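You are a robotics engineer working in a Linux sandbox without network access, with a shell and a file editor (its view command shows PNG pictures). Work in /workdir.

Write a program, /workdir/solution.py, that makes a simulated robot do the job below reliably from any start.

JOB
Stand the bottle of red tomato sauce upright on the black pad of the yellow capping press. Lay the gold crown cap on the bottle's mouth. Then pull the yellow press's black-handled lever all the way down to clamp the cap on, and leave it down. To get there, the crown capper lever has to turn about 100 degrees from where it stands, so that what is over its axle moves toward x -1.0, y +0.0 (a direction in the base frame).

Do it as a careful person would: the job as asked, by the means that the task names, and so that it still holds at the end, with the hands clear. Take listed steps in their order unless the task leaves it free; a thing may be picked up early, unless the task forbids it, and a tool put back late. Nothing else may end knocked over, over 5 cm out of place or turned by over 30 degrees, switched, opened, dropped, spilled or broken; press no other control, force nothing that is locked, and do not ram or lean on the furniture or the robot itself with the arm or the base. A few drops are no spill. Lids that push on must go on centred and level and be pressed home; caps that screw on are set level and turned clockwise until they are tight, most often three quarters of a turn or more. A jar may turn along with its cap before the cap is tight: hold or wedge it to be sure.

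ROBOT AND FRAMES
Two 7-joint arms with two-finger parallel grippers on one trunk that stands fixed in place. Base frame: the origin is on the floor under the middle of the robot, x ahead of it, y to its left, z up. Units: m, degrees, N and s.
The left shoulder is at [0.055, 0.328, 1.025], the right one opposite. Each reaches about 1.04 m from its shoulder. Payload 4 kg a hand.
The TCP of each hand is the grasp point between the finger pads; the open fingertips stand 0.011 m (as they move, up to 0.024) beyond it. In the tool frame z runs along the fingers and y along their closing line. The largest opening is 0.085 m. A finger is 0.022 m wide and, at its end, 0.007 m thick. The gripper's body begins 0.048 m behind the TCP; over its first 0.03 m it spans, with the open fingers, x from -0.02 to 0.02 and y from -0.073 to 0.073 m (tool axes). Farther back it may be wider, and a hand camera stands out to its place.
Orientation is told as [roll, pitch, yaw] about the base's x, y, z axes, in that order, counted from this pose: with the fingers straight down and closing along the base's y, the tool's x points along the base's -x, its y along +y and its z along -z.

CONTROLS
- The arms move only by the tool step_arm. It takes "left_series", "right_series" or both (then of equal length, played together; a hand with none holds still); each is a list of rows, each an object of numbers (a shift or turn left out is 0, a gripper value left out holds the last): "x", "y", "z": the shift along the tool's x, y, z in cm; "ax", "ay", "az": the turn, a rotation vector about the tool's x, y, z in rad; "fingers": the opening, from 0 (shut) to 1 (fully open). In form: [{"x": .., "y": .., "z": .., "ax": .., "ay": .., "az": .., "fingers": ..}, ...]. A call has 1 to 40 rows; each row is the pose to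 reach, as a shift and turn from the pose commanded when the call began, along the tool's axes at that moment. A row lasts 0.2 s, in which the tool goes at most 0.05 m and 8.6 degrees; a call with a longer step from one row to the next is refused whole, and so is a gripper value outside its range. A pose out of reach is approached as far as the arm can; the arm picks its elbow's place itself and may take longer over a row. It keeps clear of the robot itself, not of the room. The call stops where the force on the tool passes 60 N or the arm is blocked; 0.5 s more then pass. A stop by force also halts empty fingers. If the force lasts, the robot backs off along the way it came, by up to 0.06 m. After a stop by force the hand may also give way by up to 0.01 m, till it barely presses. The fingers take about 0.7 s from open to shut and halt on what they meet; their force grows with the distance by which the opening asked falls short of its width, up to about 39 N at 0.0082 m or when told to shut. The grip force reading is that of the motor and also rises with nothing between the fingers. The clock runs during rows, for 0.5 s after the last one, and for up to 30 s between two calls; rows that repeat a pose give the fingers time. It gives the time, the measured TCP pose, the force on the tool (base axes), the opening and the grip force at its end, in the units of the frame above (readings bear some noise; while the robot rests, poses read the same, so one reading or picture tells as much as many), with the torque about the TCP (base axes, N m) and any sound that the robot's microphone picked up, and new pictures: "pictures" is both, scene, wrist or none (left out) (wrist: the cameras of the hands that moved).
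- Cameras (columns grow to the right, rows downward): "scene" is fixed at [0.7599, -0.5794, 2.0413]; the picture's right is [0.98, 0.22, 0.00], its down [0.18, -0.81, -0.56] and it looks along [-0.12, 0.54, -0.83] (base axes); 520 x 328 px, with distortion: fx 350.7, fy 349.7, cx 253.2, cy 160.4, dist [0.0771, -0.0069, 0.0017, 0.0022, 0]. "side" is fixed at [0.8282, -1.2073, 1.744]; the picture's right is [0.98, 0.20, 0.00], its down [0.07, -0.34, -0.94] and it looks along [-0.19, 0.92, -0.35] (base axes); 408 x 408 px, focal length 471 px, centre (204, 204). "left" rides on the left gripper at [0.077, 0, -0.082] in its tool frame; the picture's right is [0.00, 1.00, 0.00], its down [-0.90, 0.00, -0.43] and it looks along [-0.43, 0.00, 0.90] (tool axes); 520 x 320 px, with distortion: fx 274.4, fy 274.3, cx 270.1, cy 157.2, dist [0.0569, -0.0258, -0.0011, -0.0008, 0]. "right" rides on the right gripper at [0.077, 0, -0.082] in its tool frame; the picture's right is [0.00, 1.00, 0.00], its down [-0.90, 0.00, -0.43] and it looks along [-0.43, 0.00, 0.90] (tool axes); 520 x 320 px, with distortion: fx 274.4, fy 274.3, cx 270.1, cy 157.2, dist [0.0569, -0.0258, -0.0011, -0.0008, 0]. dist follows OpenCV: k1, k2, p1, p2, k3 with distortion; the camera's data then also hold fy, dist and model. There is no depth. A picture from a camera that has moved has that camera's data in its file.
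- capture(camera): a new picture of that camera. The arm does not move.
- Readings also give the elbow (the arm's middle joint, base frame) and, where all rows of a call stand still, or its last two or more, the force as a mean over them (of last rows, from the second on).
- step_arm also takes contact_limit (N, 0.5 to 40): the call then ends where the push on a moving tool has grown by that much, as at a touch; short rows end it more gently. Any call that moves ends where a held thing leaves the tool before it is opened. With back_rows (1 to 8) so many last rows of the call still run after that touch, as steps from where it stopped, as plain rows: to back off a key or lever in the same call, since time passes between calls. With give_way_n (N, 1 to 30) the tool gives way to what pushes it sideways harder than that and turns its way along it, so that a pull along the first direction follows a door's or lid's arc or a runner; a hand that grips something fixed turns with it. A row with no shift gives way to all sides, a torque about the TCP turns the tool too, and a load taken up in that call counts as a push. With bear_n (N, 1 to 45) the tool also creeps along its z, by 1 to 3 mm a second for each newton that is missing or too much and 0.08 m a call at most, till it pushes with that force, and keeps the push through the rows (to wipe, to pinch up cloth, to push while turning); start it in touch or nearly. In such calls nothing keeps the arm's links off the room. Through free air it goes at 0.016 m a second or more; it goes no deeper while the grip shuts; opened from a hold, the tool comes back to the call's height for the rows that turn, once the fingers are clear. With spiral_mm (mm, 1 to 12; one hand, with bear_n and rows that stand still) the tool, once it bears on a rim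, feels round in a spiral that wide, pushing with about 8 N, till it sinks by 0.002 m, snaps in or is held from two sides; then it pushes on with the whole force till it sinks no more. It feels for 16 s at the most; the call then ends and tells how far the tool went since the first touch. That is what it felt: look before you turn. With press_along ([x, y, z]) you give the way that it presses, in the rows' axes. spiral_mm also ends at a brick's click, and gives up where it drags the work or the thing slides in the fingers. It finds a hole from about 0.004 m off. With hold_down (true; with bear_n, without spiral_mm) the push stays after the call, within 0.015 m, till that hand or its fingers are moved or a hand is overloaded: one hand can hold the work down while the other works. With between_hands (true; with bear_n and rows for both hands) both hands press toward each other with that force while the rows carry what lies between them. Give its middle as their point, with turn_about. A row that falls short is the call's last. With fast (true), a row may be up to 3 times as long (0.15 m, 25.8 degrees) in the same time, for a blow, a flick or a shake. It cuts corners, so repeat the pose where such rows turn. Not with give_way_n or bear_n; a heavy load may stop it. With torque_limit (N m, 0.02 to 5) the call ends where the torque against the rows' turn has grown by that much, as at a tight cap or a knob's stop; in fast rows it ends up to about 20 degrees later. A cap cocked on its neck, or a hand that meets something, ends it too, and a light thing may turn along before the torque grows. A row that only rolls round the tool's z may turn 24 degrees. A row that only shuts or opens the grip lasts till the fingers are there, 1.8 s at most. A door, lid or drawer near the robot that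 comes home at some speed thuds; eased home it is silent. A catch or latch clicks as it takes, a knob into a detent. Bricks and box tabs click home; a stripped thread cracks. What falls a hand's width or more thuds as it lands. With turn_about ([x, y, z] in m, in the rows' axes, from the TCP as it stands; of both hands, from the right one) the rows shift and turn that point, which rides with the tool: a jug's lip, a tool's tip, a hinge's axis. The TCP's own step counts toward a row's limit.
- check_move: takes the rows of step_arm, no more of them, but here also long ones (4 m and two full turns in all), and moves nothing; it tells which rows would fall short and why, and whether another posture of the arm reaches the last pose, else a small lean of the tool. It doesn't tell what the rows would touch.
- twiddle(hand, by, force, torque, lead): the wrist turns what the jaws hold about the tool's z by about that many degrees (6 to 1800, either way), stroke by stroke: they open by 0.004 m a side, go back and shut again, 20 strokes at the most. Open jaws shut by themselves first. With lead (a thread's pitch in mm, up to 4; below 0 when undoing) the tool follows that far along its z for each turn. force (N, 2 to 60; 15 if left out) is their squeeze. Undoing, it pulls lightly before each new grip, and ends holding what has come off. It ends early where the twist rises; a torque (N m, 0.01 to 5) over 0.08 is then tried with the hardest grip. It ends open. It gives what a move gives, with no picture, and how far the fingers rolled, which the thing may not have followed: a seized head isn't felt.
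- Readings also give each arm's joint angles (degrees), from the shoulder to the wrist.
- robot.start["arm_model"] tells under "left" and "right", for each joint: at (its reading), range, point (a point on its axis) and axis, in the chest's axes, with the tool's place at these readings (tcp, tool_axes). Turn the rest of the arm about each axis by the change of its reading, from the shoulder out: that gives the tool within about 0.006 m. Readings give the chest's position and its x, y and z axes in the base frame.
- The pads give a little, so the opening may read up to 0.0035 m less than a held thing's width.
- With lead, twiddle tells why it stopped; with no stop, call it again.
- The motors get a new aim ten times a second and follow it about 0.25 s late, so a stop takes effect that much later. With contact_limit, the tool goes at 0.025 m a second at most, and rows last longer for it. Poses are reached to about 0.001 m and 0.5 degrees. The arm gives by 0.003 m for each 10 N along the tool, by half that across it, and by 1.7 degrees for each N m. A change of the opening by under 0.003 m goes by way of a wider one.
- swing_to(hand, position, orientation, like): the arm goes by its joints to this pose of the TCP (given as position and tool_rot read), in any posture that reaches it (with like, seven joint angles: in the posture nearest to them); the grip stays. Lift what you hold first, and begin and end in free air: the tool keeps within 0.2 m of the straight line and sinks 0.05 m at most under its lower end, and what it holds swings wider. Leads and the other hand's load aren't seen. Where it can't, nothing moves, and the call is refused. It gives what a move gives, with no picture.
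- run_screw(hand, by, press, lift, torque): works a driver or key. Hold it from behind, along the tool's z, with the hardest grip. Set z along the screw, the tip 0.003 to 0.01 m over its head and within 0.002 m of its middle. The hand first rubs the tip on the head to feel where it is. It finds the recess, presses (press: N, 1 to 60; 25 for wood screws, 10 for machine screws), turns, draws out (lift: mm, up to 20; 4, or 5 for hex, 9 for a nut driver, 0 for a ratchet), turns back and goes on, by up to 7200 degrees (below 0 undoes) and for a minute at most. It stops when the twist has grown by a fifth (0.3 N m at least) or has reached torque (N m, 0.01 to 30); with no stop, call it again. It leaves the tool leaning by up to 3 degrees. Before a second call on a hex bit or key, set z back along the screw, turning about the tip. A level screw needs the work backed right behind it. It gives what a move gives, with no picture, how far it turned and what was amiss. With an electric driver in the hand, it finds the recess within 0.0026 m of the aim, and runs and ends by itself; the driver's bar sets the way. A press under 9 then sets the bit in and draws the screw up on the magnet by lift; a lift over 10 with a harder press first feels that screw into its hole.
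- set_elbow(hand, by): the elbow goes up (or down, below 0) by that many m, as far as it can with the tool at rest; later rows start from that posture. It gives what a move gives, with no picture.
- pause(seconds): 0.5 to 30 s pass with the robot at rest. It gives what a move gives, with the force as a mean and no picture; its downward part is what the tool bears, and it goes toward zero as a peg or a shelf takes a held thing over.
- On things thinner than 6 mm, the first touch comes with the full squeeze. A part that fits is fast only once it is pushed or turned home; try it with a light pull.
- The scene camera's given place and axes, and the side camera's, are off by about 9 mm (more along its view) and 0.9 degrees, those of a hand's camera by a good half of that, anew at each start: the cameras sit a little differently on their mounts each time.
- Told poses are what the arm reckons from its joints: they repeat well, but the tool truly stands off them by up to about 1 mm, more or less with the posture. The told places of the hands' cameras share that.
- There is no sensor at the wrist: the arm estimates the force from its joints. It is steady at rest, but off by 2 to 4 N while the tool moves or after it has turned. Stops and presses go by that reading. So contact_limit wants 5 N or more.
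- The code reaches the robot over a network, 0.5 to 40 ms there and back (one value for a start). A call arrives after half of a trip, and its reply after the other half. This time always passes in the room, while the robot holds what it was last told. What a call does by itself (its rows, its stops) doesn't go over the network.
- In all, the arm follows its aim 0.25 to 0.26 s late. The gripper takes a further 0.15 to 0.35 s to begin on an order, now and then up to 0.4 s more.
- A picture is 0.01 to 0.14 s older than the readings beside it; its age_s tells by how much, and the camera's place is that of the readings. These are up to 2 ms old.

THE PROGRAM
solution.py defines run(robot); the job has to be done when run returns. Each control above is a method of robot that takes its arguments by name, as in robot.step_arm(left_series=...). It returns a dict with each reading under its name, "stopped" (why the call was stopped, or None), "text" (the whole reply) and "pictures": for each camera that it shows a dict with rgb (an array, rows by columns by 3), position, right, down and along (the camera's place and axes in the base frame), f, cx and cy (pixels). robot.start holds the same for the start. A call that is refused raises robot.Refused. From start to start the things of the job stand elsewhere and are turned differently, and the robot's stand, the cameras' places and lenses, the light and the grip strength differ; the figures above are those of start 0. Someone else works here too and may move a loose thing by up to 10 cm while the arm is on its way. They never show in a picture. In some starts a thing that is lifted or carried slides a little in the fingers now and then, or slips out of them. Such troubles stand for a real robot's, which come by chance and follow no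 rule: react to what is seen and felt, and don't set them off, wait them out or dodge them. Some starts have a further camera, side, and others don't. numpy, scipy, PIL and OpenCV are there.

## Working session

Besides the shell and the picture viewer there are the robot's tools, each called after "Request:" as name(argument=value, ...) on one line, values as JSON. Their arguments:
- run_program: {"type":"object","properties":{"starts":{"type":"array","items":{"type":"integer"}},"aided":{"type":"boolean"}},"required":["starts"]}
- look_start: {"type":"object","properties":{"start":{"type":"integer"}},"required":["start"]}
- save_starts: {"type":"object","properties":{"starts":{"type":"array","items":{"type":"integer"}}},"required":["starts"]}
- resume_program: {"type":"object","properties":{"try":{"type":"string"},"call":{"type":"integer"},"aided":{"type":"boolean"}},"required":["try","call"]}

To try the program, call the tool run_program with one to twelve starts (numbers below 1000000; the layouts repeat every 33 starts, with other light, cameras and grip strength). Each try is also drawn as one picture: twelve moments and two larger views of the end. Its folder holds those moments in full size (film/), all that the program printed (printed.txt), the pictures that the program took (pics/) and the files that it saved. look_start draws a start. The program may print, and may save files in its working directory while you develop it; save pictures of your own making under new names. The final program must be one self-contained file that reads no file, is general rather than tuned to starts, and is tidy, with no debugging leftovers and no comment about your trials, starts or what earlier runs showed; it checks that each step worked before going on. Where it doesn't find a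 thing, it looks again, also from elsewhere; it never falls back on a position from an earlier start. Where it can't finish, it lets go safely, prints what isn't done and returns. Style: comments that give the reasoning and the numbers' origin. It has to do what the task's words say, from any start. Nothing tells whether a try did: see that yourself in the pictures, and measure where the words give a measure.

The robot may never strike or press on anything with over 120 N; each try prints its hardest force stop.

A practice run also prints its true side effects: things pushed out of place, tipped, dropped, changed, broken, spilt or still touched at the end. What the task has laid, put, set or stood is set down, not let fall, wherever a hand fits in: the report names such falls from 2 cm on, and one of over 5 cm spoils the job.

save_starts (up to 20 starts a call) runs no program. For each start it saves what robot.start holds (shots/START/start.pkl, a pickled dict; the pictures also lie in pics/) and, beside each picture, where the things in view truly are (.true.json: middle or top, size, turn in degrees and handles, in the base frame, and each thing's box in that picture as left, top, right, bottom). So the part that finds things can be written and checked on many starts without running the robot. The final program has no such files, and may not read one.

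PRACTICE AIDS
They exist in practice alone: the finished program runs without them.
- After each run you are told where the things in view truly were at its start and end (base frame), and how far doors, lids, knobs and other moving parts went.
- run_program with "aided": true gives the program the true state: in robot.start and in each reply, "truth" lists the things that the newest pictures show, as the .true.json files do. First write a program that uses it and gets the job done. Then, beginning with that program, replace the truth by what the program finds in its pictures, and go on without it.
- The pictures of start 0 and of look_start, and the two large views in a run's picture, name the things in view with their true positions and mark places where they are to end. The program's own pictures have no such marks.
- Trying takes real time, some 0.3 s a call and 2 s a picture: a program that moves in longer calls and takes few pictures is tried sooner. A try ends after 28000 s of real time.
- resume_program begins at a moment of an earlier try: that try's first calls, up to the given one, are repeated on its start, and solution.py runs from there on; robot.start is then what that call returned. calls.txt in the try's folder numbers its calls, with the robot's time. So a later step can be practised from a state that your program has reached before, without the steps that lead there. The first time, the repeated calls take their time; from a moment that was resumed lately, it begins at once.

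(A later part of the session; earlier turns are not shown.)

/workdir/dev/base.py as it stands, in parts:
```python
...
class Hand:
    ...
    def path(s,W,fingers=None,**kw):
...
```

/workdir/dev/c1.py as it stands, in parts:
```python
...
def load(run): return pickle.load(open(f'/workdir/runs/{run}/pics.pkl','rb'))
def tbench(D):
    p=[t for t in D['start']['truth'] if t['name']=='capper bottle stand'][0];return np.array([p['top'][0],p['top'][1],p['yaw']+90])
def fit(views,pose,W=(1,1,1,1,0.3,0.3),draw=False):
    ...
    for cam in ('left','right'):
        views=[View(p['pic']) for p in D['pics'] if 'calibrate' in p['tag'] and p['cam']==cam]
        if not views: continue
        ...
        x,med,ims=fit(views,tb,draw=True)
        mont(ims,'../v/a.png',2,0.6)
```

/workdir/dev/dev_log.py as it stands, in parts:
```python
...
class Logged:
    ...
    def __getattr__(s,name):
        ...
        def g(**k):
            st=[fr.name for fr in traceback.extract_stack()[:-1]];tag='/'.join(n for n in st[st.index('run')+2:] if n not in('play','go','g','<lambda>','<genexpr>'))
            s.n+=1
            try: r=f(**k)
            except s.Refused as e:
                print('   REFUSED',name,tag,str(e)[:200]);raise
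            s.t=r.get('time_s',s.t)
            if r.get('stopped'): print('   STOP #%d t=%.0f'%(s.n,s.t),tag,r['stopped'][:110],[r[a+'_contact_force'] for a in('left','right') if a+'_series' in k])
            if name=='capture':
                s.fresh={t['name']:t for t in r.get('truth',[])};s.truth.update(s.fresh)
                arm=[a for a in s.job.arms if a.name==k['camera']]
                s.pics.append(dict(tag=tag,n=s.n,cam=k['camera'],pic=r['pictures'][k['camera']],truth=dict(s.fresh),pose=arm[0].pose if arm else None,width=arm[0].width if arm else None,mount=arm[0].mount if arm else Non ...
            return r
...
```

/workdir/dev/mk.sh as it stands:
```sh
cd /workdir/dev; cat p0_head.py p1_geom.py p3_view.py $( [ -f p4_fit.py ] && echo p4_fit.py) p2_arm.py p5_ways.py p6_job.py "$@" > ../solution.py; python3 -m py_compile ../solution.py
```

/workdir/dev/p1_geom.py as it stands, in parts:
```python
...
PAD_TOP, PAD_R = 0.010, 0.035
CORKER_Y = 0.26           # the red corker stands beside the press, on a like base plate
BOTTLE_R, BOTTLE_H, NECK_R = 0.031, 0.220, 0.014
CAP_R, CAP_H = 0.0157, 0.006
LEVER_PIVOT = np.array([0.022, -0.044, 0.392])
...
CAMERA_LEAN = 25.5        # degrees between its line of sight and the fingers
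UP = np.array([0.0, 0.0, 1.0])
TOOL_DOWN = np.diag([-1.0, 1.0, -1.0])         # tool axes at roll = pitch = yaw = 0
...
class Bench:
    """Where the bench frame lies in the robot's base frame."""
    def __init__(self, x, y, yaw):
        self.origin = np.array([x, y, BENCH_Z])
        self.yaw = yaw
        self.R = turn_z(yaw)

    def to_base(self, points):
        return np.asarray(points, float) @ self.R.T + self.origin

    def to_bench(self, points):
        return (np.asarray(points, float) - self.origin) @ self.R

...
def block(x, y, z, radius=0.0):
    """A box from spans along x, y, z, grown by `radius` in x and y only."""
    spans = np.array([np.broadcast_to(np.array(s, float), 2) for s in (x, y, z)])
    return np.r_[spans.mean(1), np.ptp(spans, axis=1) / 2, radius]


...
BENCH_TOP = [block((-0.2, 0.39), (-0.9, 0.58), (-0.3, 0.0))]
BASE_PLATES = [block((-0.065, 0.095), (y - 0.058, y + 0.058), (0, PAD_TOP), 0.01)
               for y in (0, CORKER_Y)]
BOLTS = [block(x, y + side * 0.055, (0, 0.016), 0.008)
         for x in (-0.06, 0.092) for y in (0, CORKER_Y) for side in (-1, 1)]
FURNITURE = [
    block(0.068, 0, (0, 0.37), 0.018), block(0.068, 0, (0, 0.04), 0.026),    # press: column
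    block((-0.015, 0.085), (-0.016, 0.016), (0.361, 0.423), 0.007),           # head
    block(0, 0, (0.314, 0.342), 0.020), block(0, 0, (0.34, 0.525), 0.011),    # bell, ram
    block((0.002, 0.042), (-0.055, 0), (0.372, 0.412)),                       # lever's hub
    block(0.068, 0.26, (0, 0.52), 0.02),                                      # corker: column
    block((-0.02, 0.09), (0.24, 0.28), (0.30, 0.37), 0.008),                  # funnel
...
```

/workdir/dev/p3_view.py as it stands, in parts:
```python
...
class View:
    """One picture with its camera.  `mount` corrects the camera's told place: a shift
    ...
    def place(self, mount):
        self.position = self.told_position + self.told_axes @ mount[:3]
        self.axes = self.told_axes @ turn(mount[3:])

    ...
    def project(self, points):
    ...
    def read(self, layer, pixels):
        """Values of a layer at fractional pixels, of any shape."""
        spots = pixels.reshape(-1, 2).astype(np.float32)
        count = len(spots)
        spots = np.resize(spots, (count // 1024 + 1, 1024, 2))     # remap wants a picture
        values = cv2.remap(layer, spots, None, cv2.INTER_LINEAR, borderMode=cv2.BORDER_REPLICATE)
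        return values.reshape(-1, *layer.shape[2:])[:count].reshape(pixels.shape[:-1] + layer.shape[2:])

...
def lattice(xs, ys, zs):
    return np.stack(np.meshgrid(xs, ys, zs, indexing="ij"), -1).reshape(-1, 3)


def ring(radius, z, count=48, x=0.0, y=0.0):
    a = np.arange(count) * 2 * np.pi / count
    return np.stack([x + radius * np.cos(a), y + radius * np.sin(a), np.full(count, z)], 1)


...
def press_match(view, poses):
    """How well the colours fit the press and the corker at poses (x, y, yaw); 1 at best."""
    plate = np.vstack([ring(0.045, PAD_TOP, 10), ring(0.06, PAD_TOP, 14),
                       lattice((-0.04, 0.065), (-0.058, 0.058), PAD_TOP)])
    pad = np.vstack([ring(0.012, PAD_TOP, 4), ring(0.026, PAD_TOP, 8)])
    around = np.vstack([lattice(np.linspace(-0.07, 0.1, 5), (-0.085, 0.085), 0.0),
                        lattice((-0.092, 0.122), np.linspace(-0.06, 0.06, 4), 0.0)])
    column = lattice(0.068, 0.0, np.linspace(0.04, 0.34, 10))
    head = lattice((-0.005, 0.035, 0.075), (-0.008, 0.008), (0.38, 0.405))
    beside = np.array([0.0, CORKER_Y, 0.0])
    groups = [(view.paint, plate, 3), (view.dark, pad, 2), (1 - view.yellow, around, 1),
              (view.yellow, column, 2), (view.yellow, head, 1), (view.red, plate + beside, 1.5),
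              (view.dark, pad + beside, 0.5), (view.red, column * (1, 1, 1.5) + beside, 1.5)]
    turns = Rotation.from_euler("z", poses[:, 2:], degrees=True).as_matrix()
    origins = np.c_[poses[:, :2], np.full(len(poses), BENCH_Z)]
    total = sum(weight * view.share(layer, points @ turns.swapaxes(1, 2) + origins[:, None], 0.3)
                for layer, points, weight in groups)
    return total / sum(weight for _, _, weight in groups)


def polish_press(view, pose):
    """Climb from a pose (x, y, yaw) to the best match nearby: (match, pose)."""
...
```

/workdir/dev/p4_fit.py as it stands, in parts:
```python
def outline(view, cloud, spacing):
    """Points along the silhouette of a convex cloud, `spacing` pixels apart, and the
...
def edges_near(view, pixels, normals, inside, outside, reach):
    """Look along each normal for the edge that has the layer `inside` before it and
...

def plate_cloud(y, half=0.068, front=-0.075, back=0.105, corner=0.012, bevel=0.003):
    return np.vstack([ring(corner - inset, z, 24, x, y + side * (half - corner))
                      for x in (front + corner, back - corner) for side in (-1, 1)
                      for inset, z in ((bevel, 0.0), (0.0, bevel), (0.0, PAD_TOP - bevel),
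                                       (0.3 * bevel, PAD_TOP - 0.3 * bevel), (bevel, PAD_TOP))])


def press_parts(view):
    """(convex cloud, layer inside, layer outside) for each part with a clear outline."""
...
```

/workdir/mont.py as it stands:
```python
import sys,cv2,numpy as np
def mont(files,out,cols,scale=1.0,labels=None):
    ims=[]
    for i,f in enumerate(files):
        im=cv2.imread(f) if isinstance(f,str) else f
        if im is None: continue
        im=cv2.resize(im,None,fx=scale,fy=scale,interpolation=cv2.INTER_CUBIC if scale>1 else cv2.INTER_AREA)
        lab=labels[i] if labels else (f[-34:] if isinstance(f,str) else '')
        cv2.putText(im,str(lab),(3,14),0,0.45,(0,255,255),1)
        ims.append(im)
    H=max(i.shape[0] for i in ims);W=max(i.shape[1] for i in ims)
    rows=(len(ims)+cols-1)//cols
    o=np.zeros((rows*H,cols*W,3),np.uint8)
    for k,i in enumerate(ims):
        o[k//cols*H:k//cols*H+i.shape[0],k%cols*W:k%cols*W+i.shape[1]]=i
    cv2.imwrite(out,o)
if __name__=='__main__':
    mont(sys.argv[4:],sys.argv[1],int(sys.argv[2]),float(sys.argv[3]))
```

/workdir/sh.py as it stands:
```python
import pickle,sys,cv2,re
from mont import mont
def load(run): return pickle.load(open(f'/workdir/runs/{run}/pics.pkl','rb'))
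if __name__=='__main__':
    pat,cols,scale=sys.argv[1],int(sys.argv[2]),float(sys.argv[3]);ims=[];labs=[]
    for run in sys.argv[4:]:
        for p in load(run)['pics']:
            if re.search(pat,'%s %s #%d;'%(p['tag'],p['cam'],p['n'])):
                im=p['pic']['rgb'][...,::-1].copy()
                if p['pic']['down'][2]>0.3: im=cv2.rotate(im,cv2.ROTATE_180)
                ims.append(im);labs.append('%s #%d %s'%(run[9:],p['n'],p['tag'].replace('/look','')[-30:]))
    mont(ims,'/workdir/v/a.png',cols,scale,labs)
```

View /workdir/v/a.png

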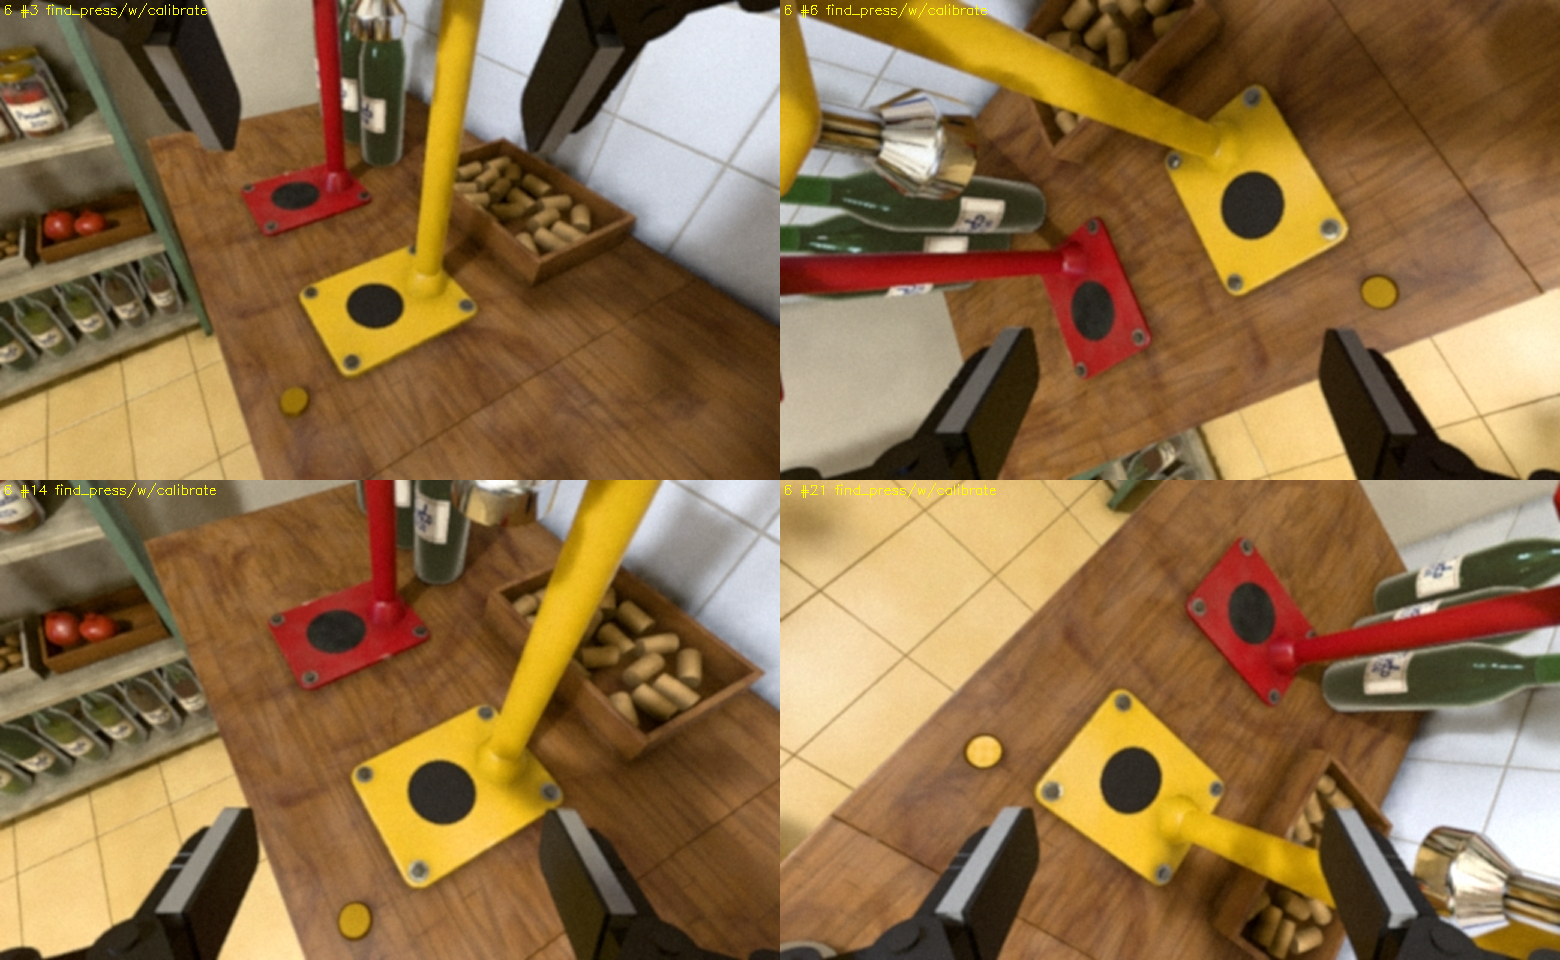

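```bash
cd /workdir/dev; cat > c2.py <<'E'
from c1 import *
names='ypr rpr rpy rpx rpz ycx ycr rcx rcy rcr yh yf yb yt rh rf rb rt'.split()
d0=dict(ypr=.036,rpr=.039,rpy=.26,rpx=0,rpz=.01,ycx=.068,ycr=.016,rcx=.068,rcy=.26,rcr=.016,yh=.068,yf=-.075,yb=.105,yt=.01,rh=.068,rf=-.075,rb=.105,rt=.01)
def plate(y,half,front,back,top,corner=0.012,bevel=0.002):
    return np.vstack([ring(corner-inset,z,24,x,y+side*(half-corner)) for x in (front+corner,back-corner) for side in (-1,1) for inset,z in ((0,0.),(0,top-bevel),(bevel,top))])
def clouds(d):
    d=dict(zip(names,d))
    return [ring(d['ypr'],PAD_TOP),ring(d['rpr'],d['rpz'],48,d['rpx'],d['rpy']),
      np.vstack([ring(d['ycr'],z,48,d['ycx'],0) for z in (.045,.35)]),np.vstack([ring(d['rcr'],z,48,d['rcx'],d['rcy']) for z in (.045,.29)]),
      plate(0,d['yh'],d['yf'],d['yb'],d['yt']),plate(d['rpy'],d['rh'],d['rf'],d['rb'],d['rt'])]
def outl(view,cloud,spacing):
    flat=view.flat(cloud)*view.focal
    hull=cv2.convexHull(flat.astype(np.float32),returnPoints=False)[:,0];hull=np.r_[hull,hull[0]]
    sides=np.diff(flat[hull],axis=0);L=np.linalg.norm(sides,axis=1)+1e-9;ends=np.r_[0,np.cumsum(L)];al=np.arange(0,ends[-1],spacing)
    s=np.searchsorted(ends,al,side='right')-1;sh=((al-ends[s])/L[s])[:,None]
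    return hull[s],hull[s+1],sh,sides[s][:,::-1]*(1,-1)/L[s,None]
sets=[]
for run in ('010_start1','010_start6','010_start22','010_start30','009_start25','009_start31'):
    D=load(run);tb=tbench(D)
    for cam in ('left','right'):
        views=[View(p['pic']) for p in D['pics'] if 'calibrate' in p['tag'] and p['cam']==cam]
        if len(views)>=3:
            x,_,_=fit(views,tb);sets.append(dict(run=run,cam=cam,views=views,tb=tb,x=x[:9].copy()))
d=np.array([d0[n] for n in names]);n=len(d)
X=np.r_[d,np.zeros(6),np.concatenate([s['x'] for s in sets])]
W=np.array([1,1,1,1,.4,.4])
for reach in (5,3,2):
    C=clouds(X[:n]);off=np.r_[0,np.cumsum([len(c) for c in C])];A=np.vstack(C)
    for i,s in enumerate(sets):
        x=X[n+6+9*i:][:9];B=Bench(*x[:3]);s['M']=[]
        for v in s['views']:
            v.place(x[3:]);m=[]
            for k,(_,ins,outs) in enumerate(press_parts(v)):
                a,b,sh,N=outl(v,B.to_base(C[k]),3.0);P=C[k][a]*(1-sh)+C[k][b]*sh
                px=v.project(B.to_base(P));dd,ok=edges_near(v,px,N,ins,outs,reach)
                m.append(np.c_[a+off[k],b+off[k],sh,N,(px*N).sum(1)+dd,np.full(len(P),k),px+dd[:,None]*N][ok])
            s['M'].append(np.vstack(m))
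    def res(X,raw=False):
        A=np.vstack(clouds(X[:n]));o=[];pr=[]
        for i,s in enumerate(sets):
            x=X[n+6+9*i:][:9];B=Bench(*x[:3])
            for v,m in zip(s['views'],s['M']):
                v.place(x[3:]);k=m[:,6].astype(int);P=A[m[:,0].astype(int)]*(1-m[:,2:3])+A[m[:,1].astype(int)]*m[:,2:3]
                r=(v.project(B.to_base(P))*m[:,3:5]).sum(1)-m[:,5]+X[n+k];o.append(r if raw else r*W[k])
            pr.append(np.r_[0.3*x[3:6]/.005,.3*x[6:]/.008])
        return o if raw else np.r_[np.concatenate(o),np.concatenate(pr),X[n:n+6]*2,(X[:n]-d)*30]
    X=least_squares(res,X,loss='cauchy',f_scale=0.4,x_scale=np.r_[[1e-3]*n,[.3]*6,np.tile(np.r_[1e-3,1e-3,.2,[1e-3]*3,[2e-3]*3],len(sets))],max_nfev=25).x
    print(reach,{k:round(1e3*v,1) for k,v in zip(names,X[:n].tolist())},X[n:n+6])
r=res(X,True);j=0;ims=[]
for i,s in enumerate(sets):
    x=X[n+6+9*i:][:9];rr=np.concatenate(r[j:j+len(s['views'])]);k=np.concatenate([m[:,6] for m in s['M']])
    print(s['run'],s['cam'],(x[:3]-s['tb'])*(1e3,1e3,1),x[3:6]*1e3,np.degrees(x[6:]),np.array([np.median(np.abs(rr[k==q])) if (k==q).any() else -1 for q in range(6)]))
    if s['run']=='010_start6':
      for v,m,e_ in zip(s['views'],s['M'],r[j:]):
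        im=cv2.resize(v.rgb[...,::-1].astype(np.uint8),None,fx=3,fy=3,interpolation=cv2.INTER_CUBIC)
        for q,e in zip(m,e_):
            a=(q[7:9]+0.5)*3;b=a+q[3:5]*e*20;cv2.line(im,tuple(a.astype(int)),tuple(b.astype(int)),(255,255,0),1);cv2.circle(im,tuple(a.astype(int)),1,(255,0,255),-1)
        ims.append(im)
    j+=len(s['views'])
mont(ims,'../v/a.png',2,0.6)
E
time python3 c2.py 2>&1 | grep -v Warn
```

```text
5 {'ypr': 35.5, 'rpr': 40.3, 'rpy': 261.8, 'rpx': 0.2, 'rpz': 9.4, 'ycx': 75.4, 'ycr': 15.9, 'rcx': 75.5, 'rcy': 261.7, 'rcr': 16.2, 'yh': 71.7, 'yf': -77.5, 'yb': 111.4, 'yt': 14.1, 'rh': 70.7, 'rf': -77.0, 'rb': 111.9, 'rt': 12.8} [ 0.03 -0.3   0.19 -0.47 -1.93 -1.83]
3 {'ypr': 35.5, 'rpr': 40.2, 'rpy': 261.2, 'rpx': 0.2, 'rpz': 9.5, 'ycx': 75.2, 'ycr': 15.8, 'rcx': 75.2, 'rcy': 261.0, 'rcr': 16.1, 'yh': 71.6, 'yf': -77.4, 'yb': 111.3, 'yt': 14.2, 'rh': 70.1, 'rf': -76.9, 'rb': 111.3, 'rt': 13.2} [ 0.05 -0.21  0.19 -0.45 -1.98 -1.73]
2 {'ypr': 35.5, 'rpr': 40.2, 'rpy': 261.3, 'rpx': 0.1, 'rpz': 9.6, 'ycx': 75.2, 'ycr': 15.8, 'rcx': 75.2, 'rcy': 261.1, 'rcr': 16.1, 'yh': 71.4, 'yf': -77.0, 'yb': 111.2, 'yt': 13.8, 'rh': 70.1, 'rf': -76.5, 'rb': 111.1, 'rt': 12.6} [ 0.03 -0.2   0.18 -0.45 -1.74 -1.45]
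010_start1 left [ 0.3  -0.47  0.1 ] [ 8.36  1.39 -1.24] [-0.56 -0.07 -0.2 ] [0.22 0.22 0.2  0.19 0.29 0.49]
010_start1 right [-0.01 -0.13  0.  ] [6.12 0.97 1.17] [-0.15  0.01 -0.03] [0.07 0.07 0.14 0.2  0.19 0.41]
010_start6 right [-0.24  0.99  0.09] [  1.04  -3.81 -10.18] [ 0.46  0.15 -0.42] [0.18 0.21 0.24 0.38 0.3  0.48]
010_start22 left [ 1.3  -0.71 -0.03] [-2.1  -0.4   0.47] [ 0.27 -0.17  0.41] [0.09 0.12 0.2  0.13 0.24 0.88]
010_start30 right [ 0.23 -1.75 -0.17] [3.52 1.5  6.83] [-0.31 -0.07  0.24] [0.14 0.19 0.17 0.21 0.32 0.39]
real	0m11.347s
user	0m19.256s
sys	0m0.291s
```

```bash
cd /workdir/dev; sed -e 's/d0=dict(.*/d0=dict(ypr=.035,rpr=.04,rpy=.26,rpx=0,rpz=.01,ycx=.075,ycr=.016,rcx=.075,rcy=.26,rcr=.016,yh=.07,yf=-.075,yb=.11,yt=.01,rh=.07,rf=-.075,rb=.11,rt=.01)/' -e 's/(X\[:n\]-d)\*30/(X[:n]-d)*np.r_[[1e5]*10,30,30,30,1e5,30,30,30,1e5]/' c2.py > c3.py; time python3 c3.py 2>&1 | grep -v Warn;  sed -e 's/W=np.array(\[1,1,1,1,.4,.4\])/W=np.array([1,1,1,1,.02,.02])/' c3.py > c4.py;  python3 c4.py 2>&1 | grep -v Warn
```

```text
5 {'ypr': 35.0, 'rpr': 40.0, 'rpy': 260.0, 'rpx': 0.0, 'rpz': 10.0, 'ycx': 74.8, 'ycr': 15.9, 'rcx': 75.0, 'rcy': 259.8, 'rcr': 16.0, 'yh': 69.2, 'yf': -74.0, 'yb': 109.8, 'yt': 10.0, 'rh': 69.5, 'rf': -74.3, 'rb': 110.9, 'rt': 10.0} [ 0.2  -0.29  0.1  -0.41 -0.07 -0.75]
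3 {'ypr': 35.0, 'rpr': 40.0, 'rpy': 260.0, 'rpx': -0.0, 'rpz': 10.0, 'ycx': 75.0, 'ycr': 15.8, 'rcx': 75.0, 'rcy': 259.9, 'rcr': 16.0, 'yh': 69.2, 'yf': -74.0, 'yb': 109.8, 'yt': 10.0, 'rh': 69.9, 'rf': -74.6, 'rb': 111.4, 'rt': 10.0} [ 0.26 -0.21  0.17 -0.41 -0.06 -0.9 ]
2 {'ypr': 35.0, 'rpr': 40.0, 'rpy': 260.0, 'rpx': -0.0, 'rpz': 10.0, 'ycx': 75.0, 'ycr': 15.8, 'rcx': 75.0, 'rcy': 259.9, 'rcr': 16.0, 'yh': 69.2, 'yf': -74.0, 'yb': 109.8, 'yt': 10.0, 'rh': 69.7, 'rf': -74.5, 'rb': 111.2, 'rt': 10.0} [ 0.26 -0.21  0.17 -0.41 -0.07 -0.8 ]
010_start1 left [ 0.76 -1.09  0.27] [8.5  1.2  1.92] [-0.57 -0.1  -0.18] [0.31 0.19 0.21 0.2  0.41 0.64]
010_start1 right [0.39 0.15 0.05] [6.16 0.9  3.35] [-0.16  0.01 -0.04] [0.09 0.16 0.15 0.2  0.26 0.54]
010_start6 right [0.29 0.87 0.15] [ 1.12 -3.84 -7.85] [ 0.46  0.15 -0.44] [0.18 0.25 0.24 0.41 0.32 0.52]
010_start22 left [ 1.2  -0.37 -0.03] [-1.79 -0.29  2.67] [ 0.28 -0.21  0.42] [0.11 0.14 0.2  0.15 0.4  0.75]
010_start30 right [ 0.63 -1.46 -0.11] [3.54 1.5  9.09] [-0.3  -0.07  0.22] [0.15 0.25 0.17 0.2  0.38 0.53]
5 {'ypr': 35.0, 'rpr': 40.0, 'rpy': 260.0, 'rpx': 0.0, 'rpz': 10.0, 'ycx': 75.0, 'ycr': 15.9, 'rcx': 74.8, 'rcy': 260.0, 'rcr': 16.0, 'yh': 68.8, 'yf': -73.9, 'yb': 110.0, 'yt': 10.0, 'rh': 67.4, 'rf': -72.7, 'rb': 110.1, 'rt': 10.0} [ 0.22 -0.29  0.13 -0.38 -0.01 -0.02]
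3 {'ypr': 35.0, 'rpr': 40.0, 'rpy': 260.0, 'rpx': 0.0, 'rpz': 10.0, 'ycx': 75.0, 'ycr': 15.8, 'rcx': 74.9, 'rcy': 260.0, 'rcr': 16.0, 'yh': 68.8, 'yf': -74.0, 'yb': 109.8, 'yt': 10.0, 'rh': 67.5, 'rf': -72.7, 'rb': 109.7, 'rt': 10.0} [ 0.27 -0.2   0.18 -0.39 -0.01 -0.02]
2 {'ypr': 35.0, 'rpr': 40.0, 'rpy': 260.0, 'rpx': 0.0, 'rpz': 10.0, 'ycx': 75.0, 'ycr': 15.8, 'rcx': 74.9, 'rcy': 260.0, 'rcr': 16.0, 'yh': 68.9, 'yf': -74.0, 'yb': 109.9, 'yt': 10.0, 'rh': 67.5, 'rf': -73.0, 'rb': 109.6, 'rt': 10.0} [ 0.27 -0.2   0.17 -0.39 -0.01 -0.02]
010_start1 left [ 0.41 -0.25  0.18] [8.34 1.26 0.73] [-0.58 -0.07 -0.21] [0.16 0.22 0.21 0.17 0.7  0.97]
010_start1 right [0.17 0.   0.01] [6.2  0.91 2.67] [-0.16  0.01 -0.01] [0.11 0.07 0.15 0.18 0.37 0.71]
010_start6 right [-0.03  0.88  0.14] [ 1.06 -3.91 -9.09] [ 0.44  0.15 -0.44] [0.14 0.2  0.25 0.42 0.51 0.78]
010_start22 left [ 1.29 -0.32  0.04] [-1.84 -0.46  2.35] [ 0.25 -0.21  0.35] [0.1  0.11 0.2  0.14 0.5  1.06]
010_start30 right [ 0.38 -1.64 -0.11] [3.63 1.41 7.93] [-0.33 -0.08  0.22] [0.14 0.15 0.16 0.19 0.51 0.82]
real	0m11.249s
user	0m19.064s
sys	0m0.220s
```

View /workdir/v/a.png

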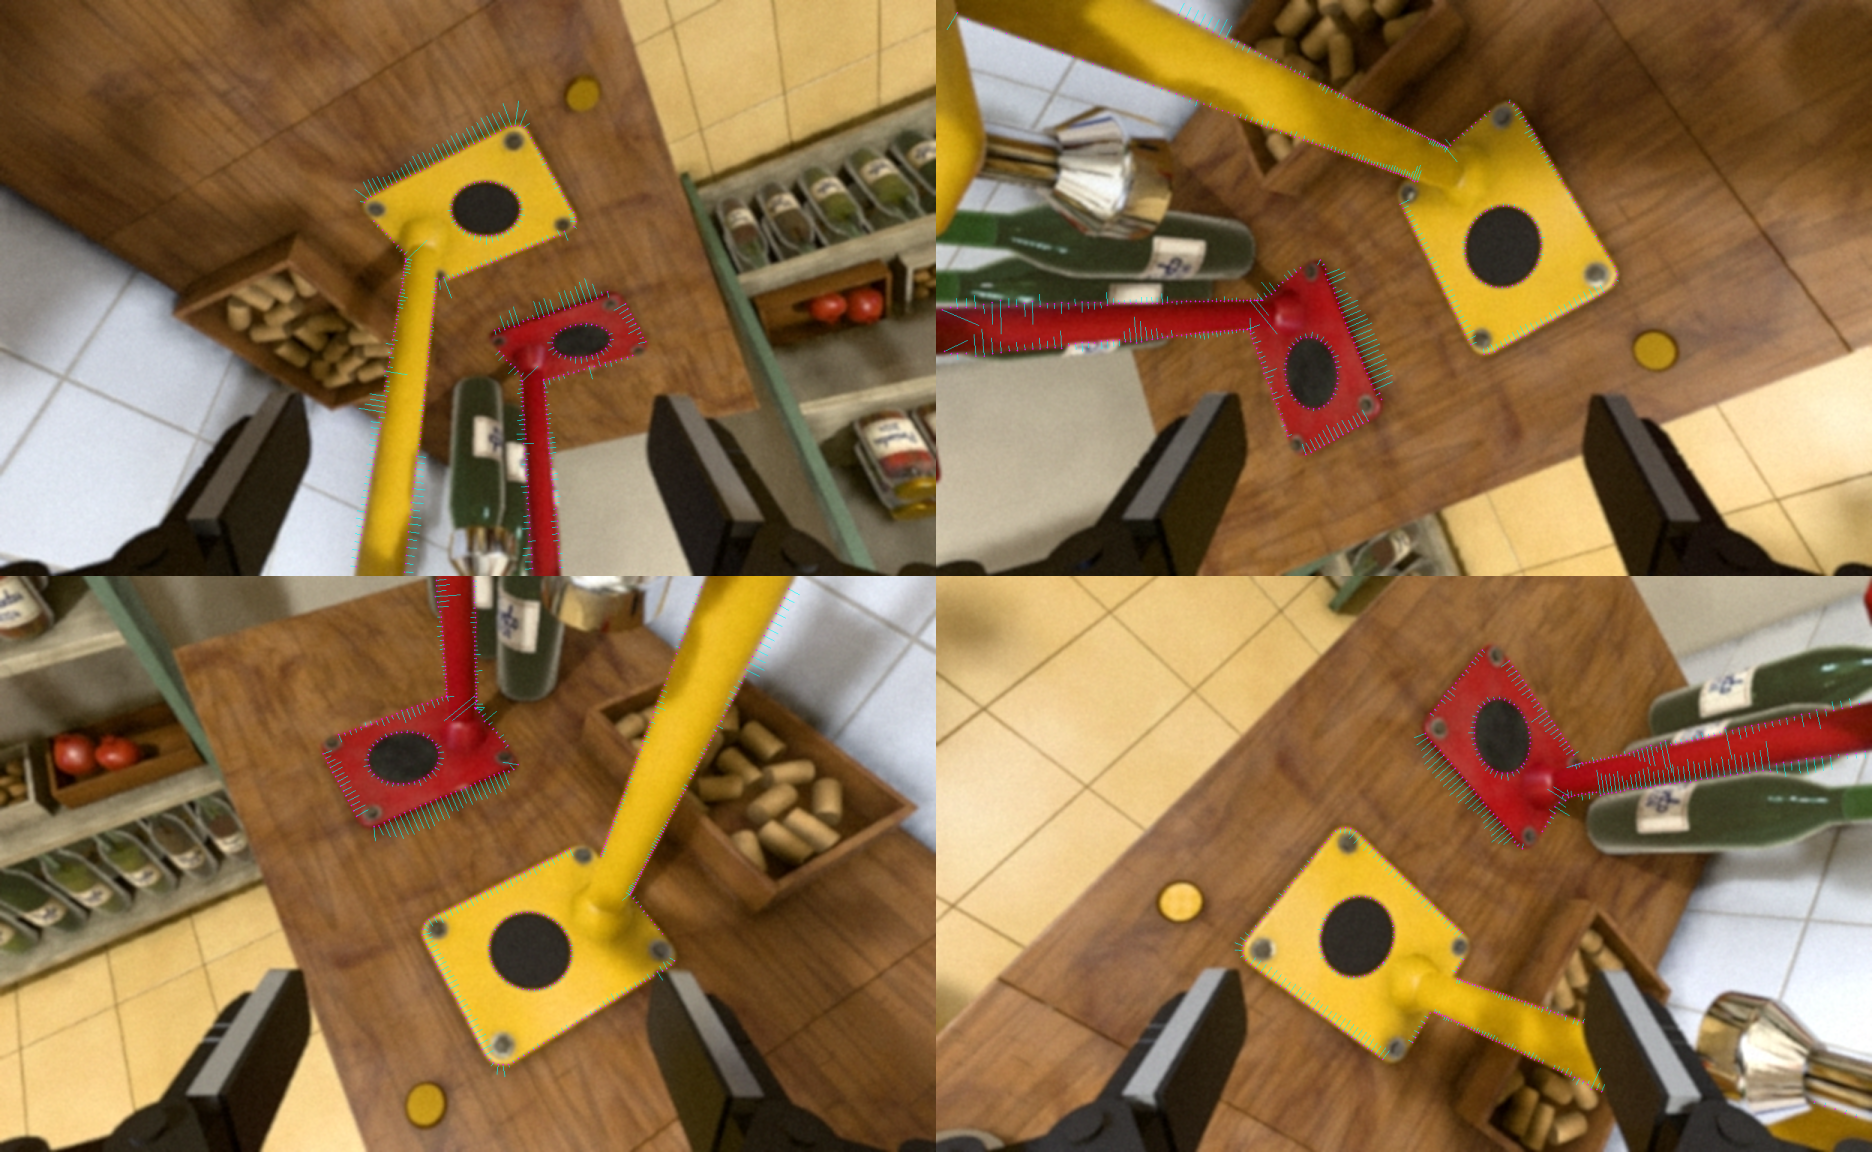

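```bash
cd /workdir; python3 sh.py 'stand_bottle.* #(2[0-9]|3[0-9]|4[0-9]);' 4 0.95 010_start1 010_start6 010_start22 010_start30
```

```text
(no output)
```

View /workdir/v/a.png

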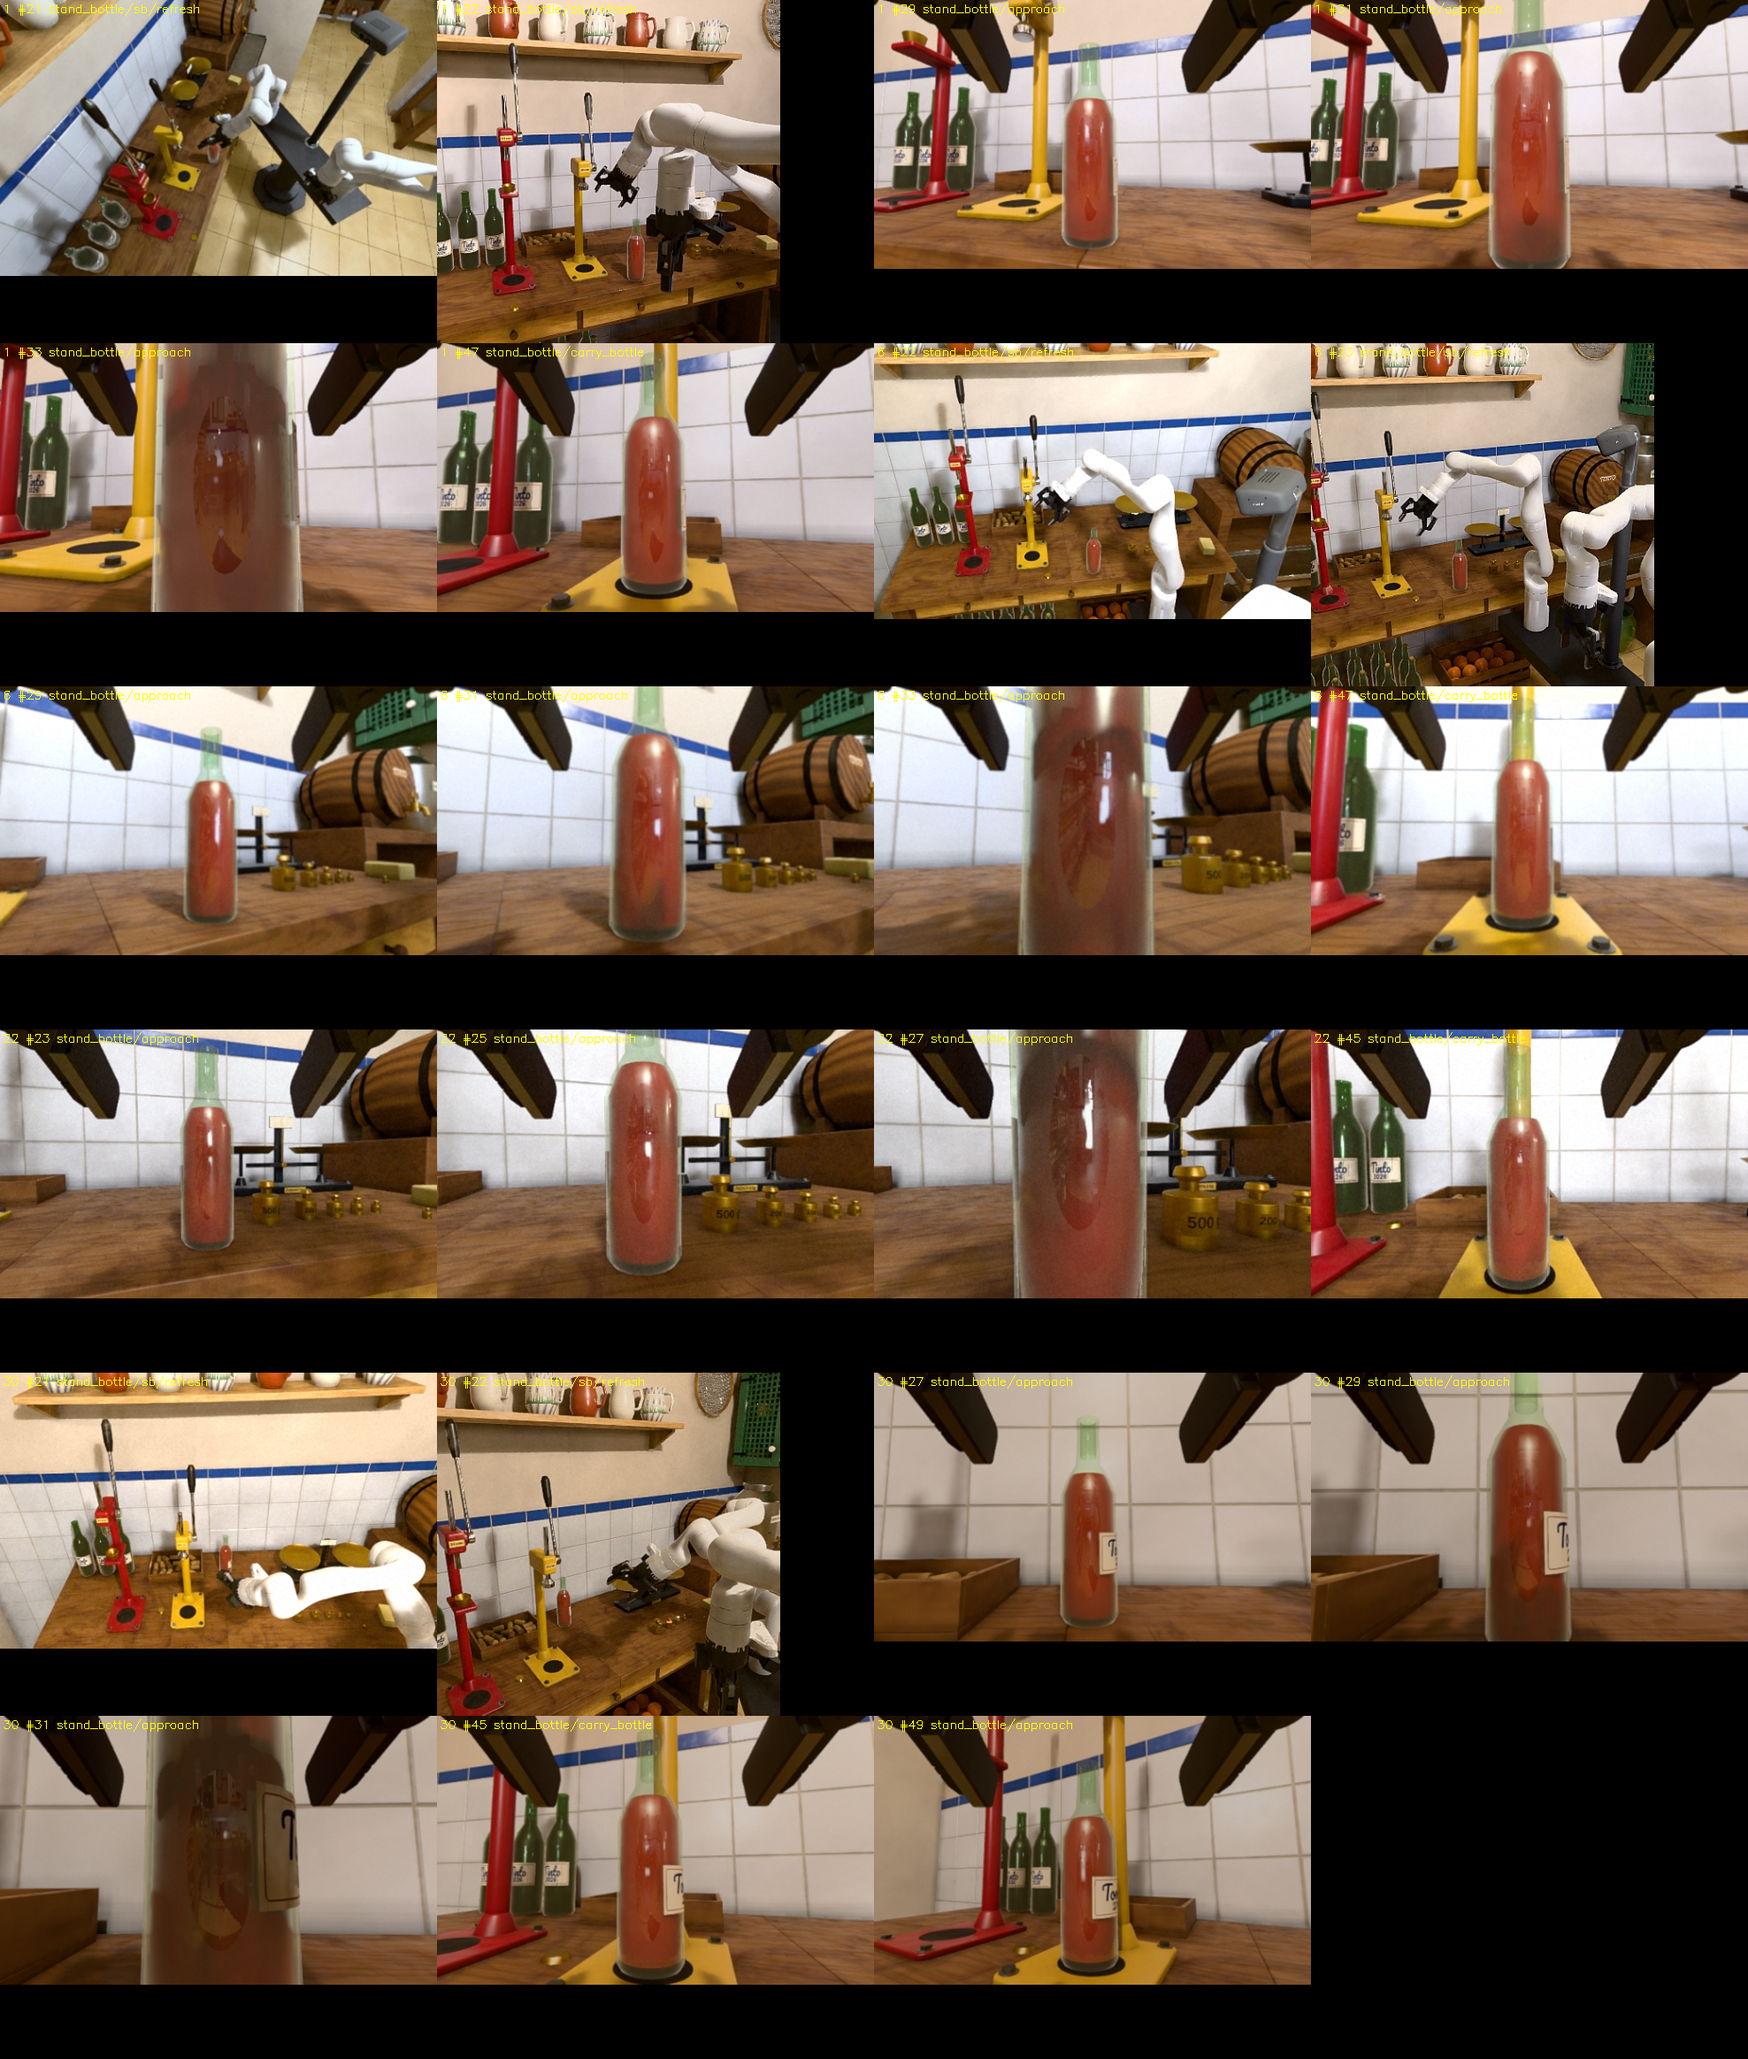

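```bash
cd /workdir/dev; python3 - <<'E'
s=open('p1_geom.py').read()
s=s.replace("CORKER_Y = 0.26           # the red corker stands beside the press, on a like base plate\n",
"CORKER_Y = 0.26           # the red corker stands beside the press, on a like base plate\nCOLUMN_X, COLUMN_R = 0.075, 0.016              # of both\n")
s=s.replace("block((-0.065, 0.095), (y - 0.058, y + 0.058), (0, PAD_TOP), 0.01)","block((-0.064, 0.100), (y - 0.059, y + 0.059), (0, PAD_TOP), 0.01)")
s=s.replace("for x in (-0.06, 0.092) for y","for x in (-0.06, 0.095) for y")
s=s.replace("    block(0.068, 0, (0, 0.37), 0.018), block(0.068, 0, (0, 0.04), 0.026),    # press: column\n    block((-0.015, 0.085),",
"    block(COLUMN_X, 0, (0, 0.37), COLUMN_R + 0.001),                          # press: column\n    block(COLUMN_X, 0, (0, 0.04), 0.025),                                     # its foot\n    block((-0.015, 0.09),")
s=s.replace("    block(0.068, 0.26, (0, 0.52), 0.02),                                      # corker: column",
"    block(COLUMN_X, CORKER_Y, (0, 0.52), COLUMN_R + 0.001),                   # corker: column\n    block(COLUMN_X, CORKER_Y, (0, 0.04), 0.025),                              # its foot")
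open('p1_geom.py','w').write(s)
s=open('p3_view.py').read()
s=s.replace("column = lattice(0.068, 0.0,","column = lattice(COLUMN_X, 0.0,")
open('p3_view.py','w').write(s)
s=open('p4_fit.py').read()
s=s[:s.index('def plate_cloud')]
s+='''def press_edges(view, bench):
    """Find the outlines of both pads and both columns in a hand's picture.  Gives rows of
    (point in the bench frame, normal in the picture, edge's place along that normal),
    or None if the picture doesn't show them well.  The view is left aligned to them."""
    def column(y, top):
        return np.vstack([ring(COLUMN_R, z, 48, COLUMN_X, y) for z in (0.045, top)])

    parts = [(ring(PAD_R, PAD_TOP), view.dark, view.paint),
             (ring(0.040, PAD_TOP, y=CORKER_Y), view.dark, view.red),
             (column(0.0, 0.35), view.yellow, 1 - view.yellow),
             (column(CORKER_Y, 0.29), view.red, 1 - view.red)]
    mount = np.zeros(6)
    for reach in (9, 5, 3, 2):
        found = []
        for cloud, inside, outside in parts:
            points, normals = outline(view, bench.to_base(cloud), 3.0)
            pixels = view.project(points)
            distance, clear = edges_near(view, pixels, normals, inside, outside, reach)
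            found.append(np.c_[bench.to_bench(points), normals, (pixels * normals).sum(1) + distance][clear])
        edges = np.vstack(found)
        if min(len(part) for part in found) < 6:
            return None
        mount = least_squares(lambda m: np.r_[edge_errors(view, edges, bench, m), m / 0.03], mount,
                              loss="soft_l1", f_scale=0.4, x_scale=0.001).x
    close = np.abs(edge_errors(view, edges, bench, mount)) < 0.8
    return edges[close] if close.sum() > 80 and close.mean() > 0.6 else None


def edge_errors(view, edges, bench, mount):
    view.place(mount)
    return (view.project(bench.to_base(edges[:, :3])) * edges[:, 3:5]).sum(1) - edges[:, 5]


def fit_press(sightings, bench):
    """The bench and the camera's mount that explain all (view, edges) of one hand at once.
    The mount's error turns with the hand and the bench's doesn't, which tells them apart."""
    def errors(x):
        rows = [edge_errors(view, edges, Bench(*x[:3]), x[3:]) for view, edges in sightings]
        return np.concatenate(rows + [0.3 * x[3:] / MOUNT_SPREAD])

    x = least_squares(errors, np.r_[bench.pose_xy, np.zeros(6)], loss="soft_l1", f_scale=0.4,
                      x_scale=np.r_[0.001, 0.001, 0.2, np.full(6, 0.001)]).x
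    return Bench(*x[:3]), x[3:], np.median(np.abs(errors(x)))
'''
open('p4_fit.py','w').write(s)
s=open('p1_geom.py').read()
s=s.replace("        self.yaw = yaw\n","        self.pose_xy = np.array([x, y, yaw])\n")
s=s.replace("UP = np.array","MOUNT_SPREAD = np.repeat([0.005, 0.008], 3)    # how far it may sit off its told place: m, rad\nUP = np.array")
open('p1_geom.py','w').write(s)
E
sed -i 's/(\*s.job.bench.origin\[:2\],s.job.bench.yaw)/tuple(s.job.bench.pose_xy)/' dev_log.py
cat > lib.py <<'E'
import sys,pickle,time,glob,os
for f in ('p0_head','p1_geom','p3_view','p4_fit'): exec(open('/workdir/dev/'+f+'.py').read())
sys.path.insert(0,'/workdir')
from mont import mont
np.set_printoptions(precision=2,suppress=True,linewidth=170)
def load(run): return pickle.load(open(f'/workdir/runs/{run}/pics.pkl','rb'))
def tbench(D):
    p=[t for t in D['start']['truth'] if t['name']=='capper bottle stand'][0];return np.array([p['top'][0],p['top'][1],p['yaw']+90])
def calib(D,cam,off=(0.02,-0.01,3),verbose=False):
    B=Bench(*(tbench(D)+off));S=[];m=None
    for p in D['pics']:
        if 'calibrate' in p['tag'] and p['cam']==cam:
            v=View(p['pic']);match,pose=polish_press(v,B.pose_xy);e=press_edges(v,Bench(*pose))
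            if e is not None: S.append((v,e));B,m,err=fit_press(S,B)
            if verbose: print('  ',p['n'],'%.2f'%match,e is not None and len(e),(B.pose_xy-tbench(D))*(1e3,1e3,1),m[:3]*1e3,np.degrees(m[3:]),'%.2f'%err)
    return B,m
RUNS=['010_start1','010_start6','010_start22','010_start30','009_start25','009_start31']
E
python3 - <<'E'
import sys;sys.path.insert(0,'/workdir/dev')
from lib import *
for r in RUNS:
    D=load(r)
    for c in('left','right'):
        t=time.process_time();print(r,c);calib(D,c,verbose=True);print('   %.1fs'%(time.process_time()-t))
E
```

```text
010_start1 left
   59 0.67 214 [-2.06 -4.1  -0.74] [ 6.28 -0.02  3.15] [-0.11  0.07  0.18] 0.16
   62 0.66 233 [-0.01 -0.19 -0.15] [7.29 1.05 0.97] [-0.53  0.09 -0.1 ] 0.20
   66 0.66 247 [ 0.06  0.82 -0.02] [8.74 1.64 0.05] [-0.56 -0.12 -0.18] 0.20
   70 0.62 123 [ 0.11  0.6  -0.1 ] [8.76 1.71 0.53] [-0.53 -0.11 -0.14] 0.21
   0.2s
010_start1 right
   3 0.87 198 [ 0.75 -6.84  0.16] [-0.   -1.35  1.21] [-0.28 -0.   -0.  ] 0.19
   7 0.89 247 [ 0.53 -0.13  0.17] [5.22 0.9  3.38] [-0.18  0.11 -0.07] 0.23
   12 0.86 282 [ 0.18 -0.13  0.07] [6.36 1.11 2.81] [-0.15 -0.02 -0.01] 0.23
   20 0.89 330 [ 0.29 -0.02  0.09] [6.16 1.   2.93] [-0.15  0.01 -0.03] 0.22
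   0.2s
010_start6 left
   0.0s
010_start6 right
   3 0.88 216 [ 7.68 -6.76 -0.37] [ 0.    0.38 -0.34] [ 0.12 -0.08 -0.09] 0.21
   6 0.88 292 [-0.23  1.29  0.21] [-0.16 -3.73 -9.47] [ 0.45  0.35 -0.44] 0.25
   14 0.85 262 [-0.06  1.09  0.09] [ 0.29 -3.56 -8.63] [ 0.49  0.27 -0.34] 0.24
   21 0.85 236 [0.01 0.99 0.08] [ 0.67 -3.6  -8.75] [ 0.5   0.21 -0.39] 0.26
   0.3s
010_start22 left
   3 0.84 201 [ 0.64  7.09 -0.03] [-0.    1.79 -1.6 ] [0.74 0.2  0.22] 0.21
   7 0.85 270 [ 1.05 -0.28 -0.37] [-0.17 -0.87  2.81] [ 0.19 -0.37  0.61] 0.25
   11 0.89 339 [ 1.22 -0.19 -0.  ] [-1.96 -0.25  2.9 ] [ 0.29 -0.19  0.38] 0.24
   15 0.86 283 [ 1.16 -0.26 -0.02] [-1.79 -0.19  2.75] [ 0.29 -0.21  0.39] 0.24
   0.3s
010_start22 right
   0.0s
010_start30 left
   0.0s
010_start30 right
   5 0.88 237 [-5.46 -3.03 -0.04] [ 0.01 -3.76  3.26] [-0.44  0.14  0.16] 0.21
   8 0.81 293 [ 0.07 -1.33 -0.18] [1.62 0.65 8.22] [-0.38  0.13  0.27] 0.23
   13 0.83 280 [ 0.4  -1.15 -0.3 ] [2.92 0.39 8.34] [-0.41  0.02  0.37] 0.23
   20 0.92 298 [ 0.38 -1.61 -0.12] [3.6  1.59 8.03] [-0.31 -0.09  0.23] 0.26
   0.3s
009_start25 left
   0.0s
009_start25 right
   0.0s
009_start31 left
   0.0s
009_start31 right
   0.0s
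```

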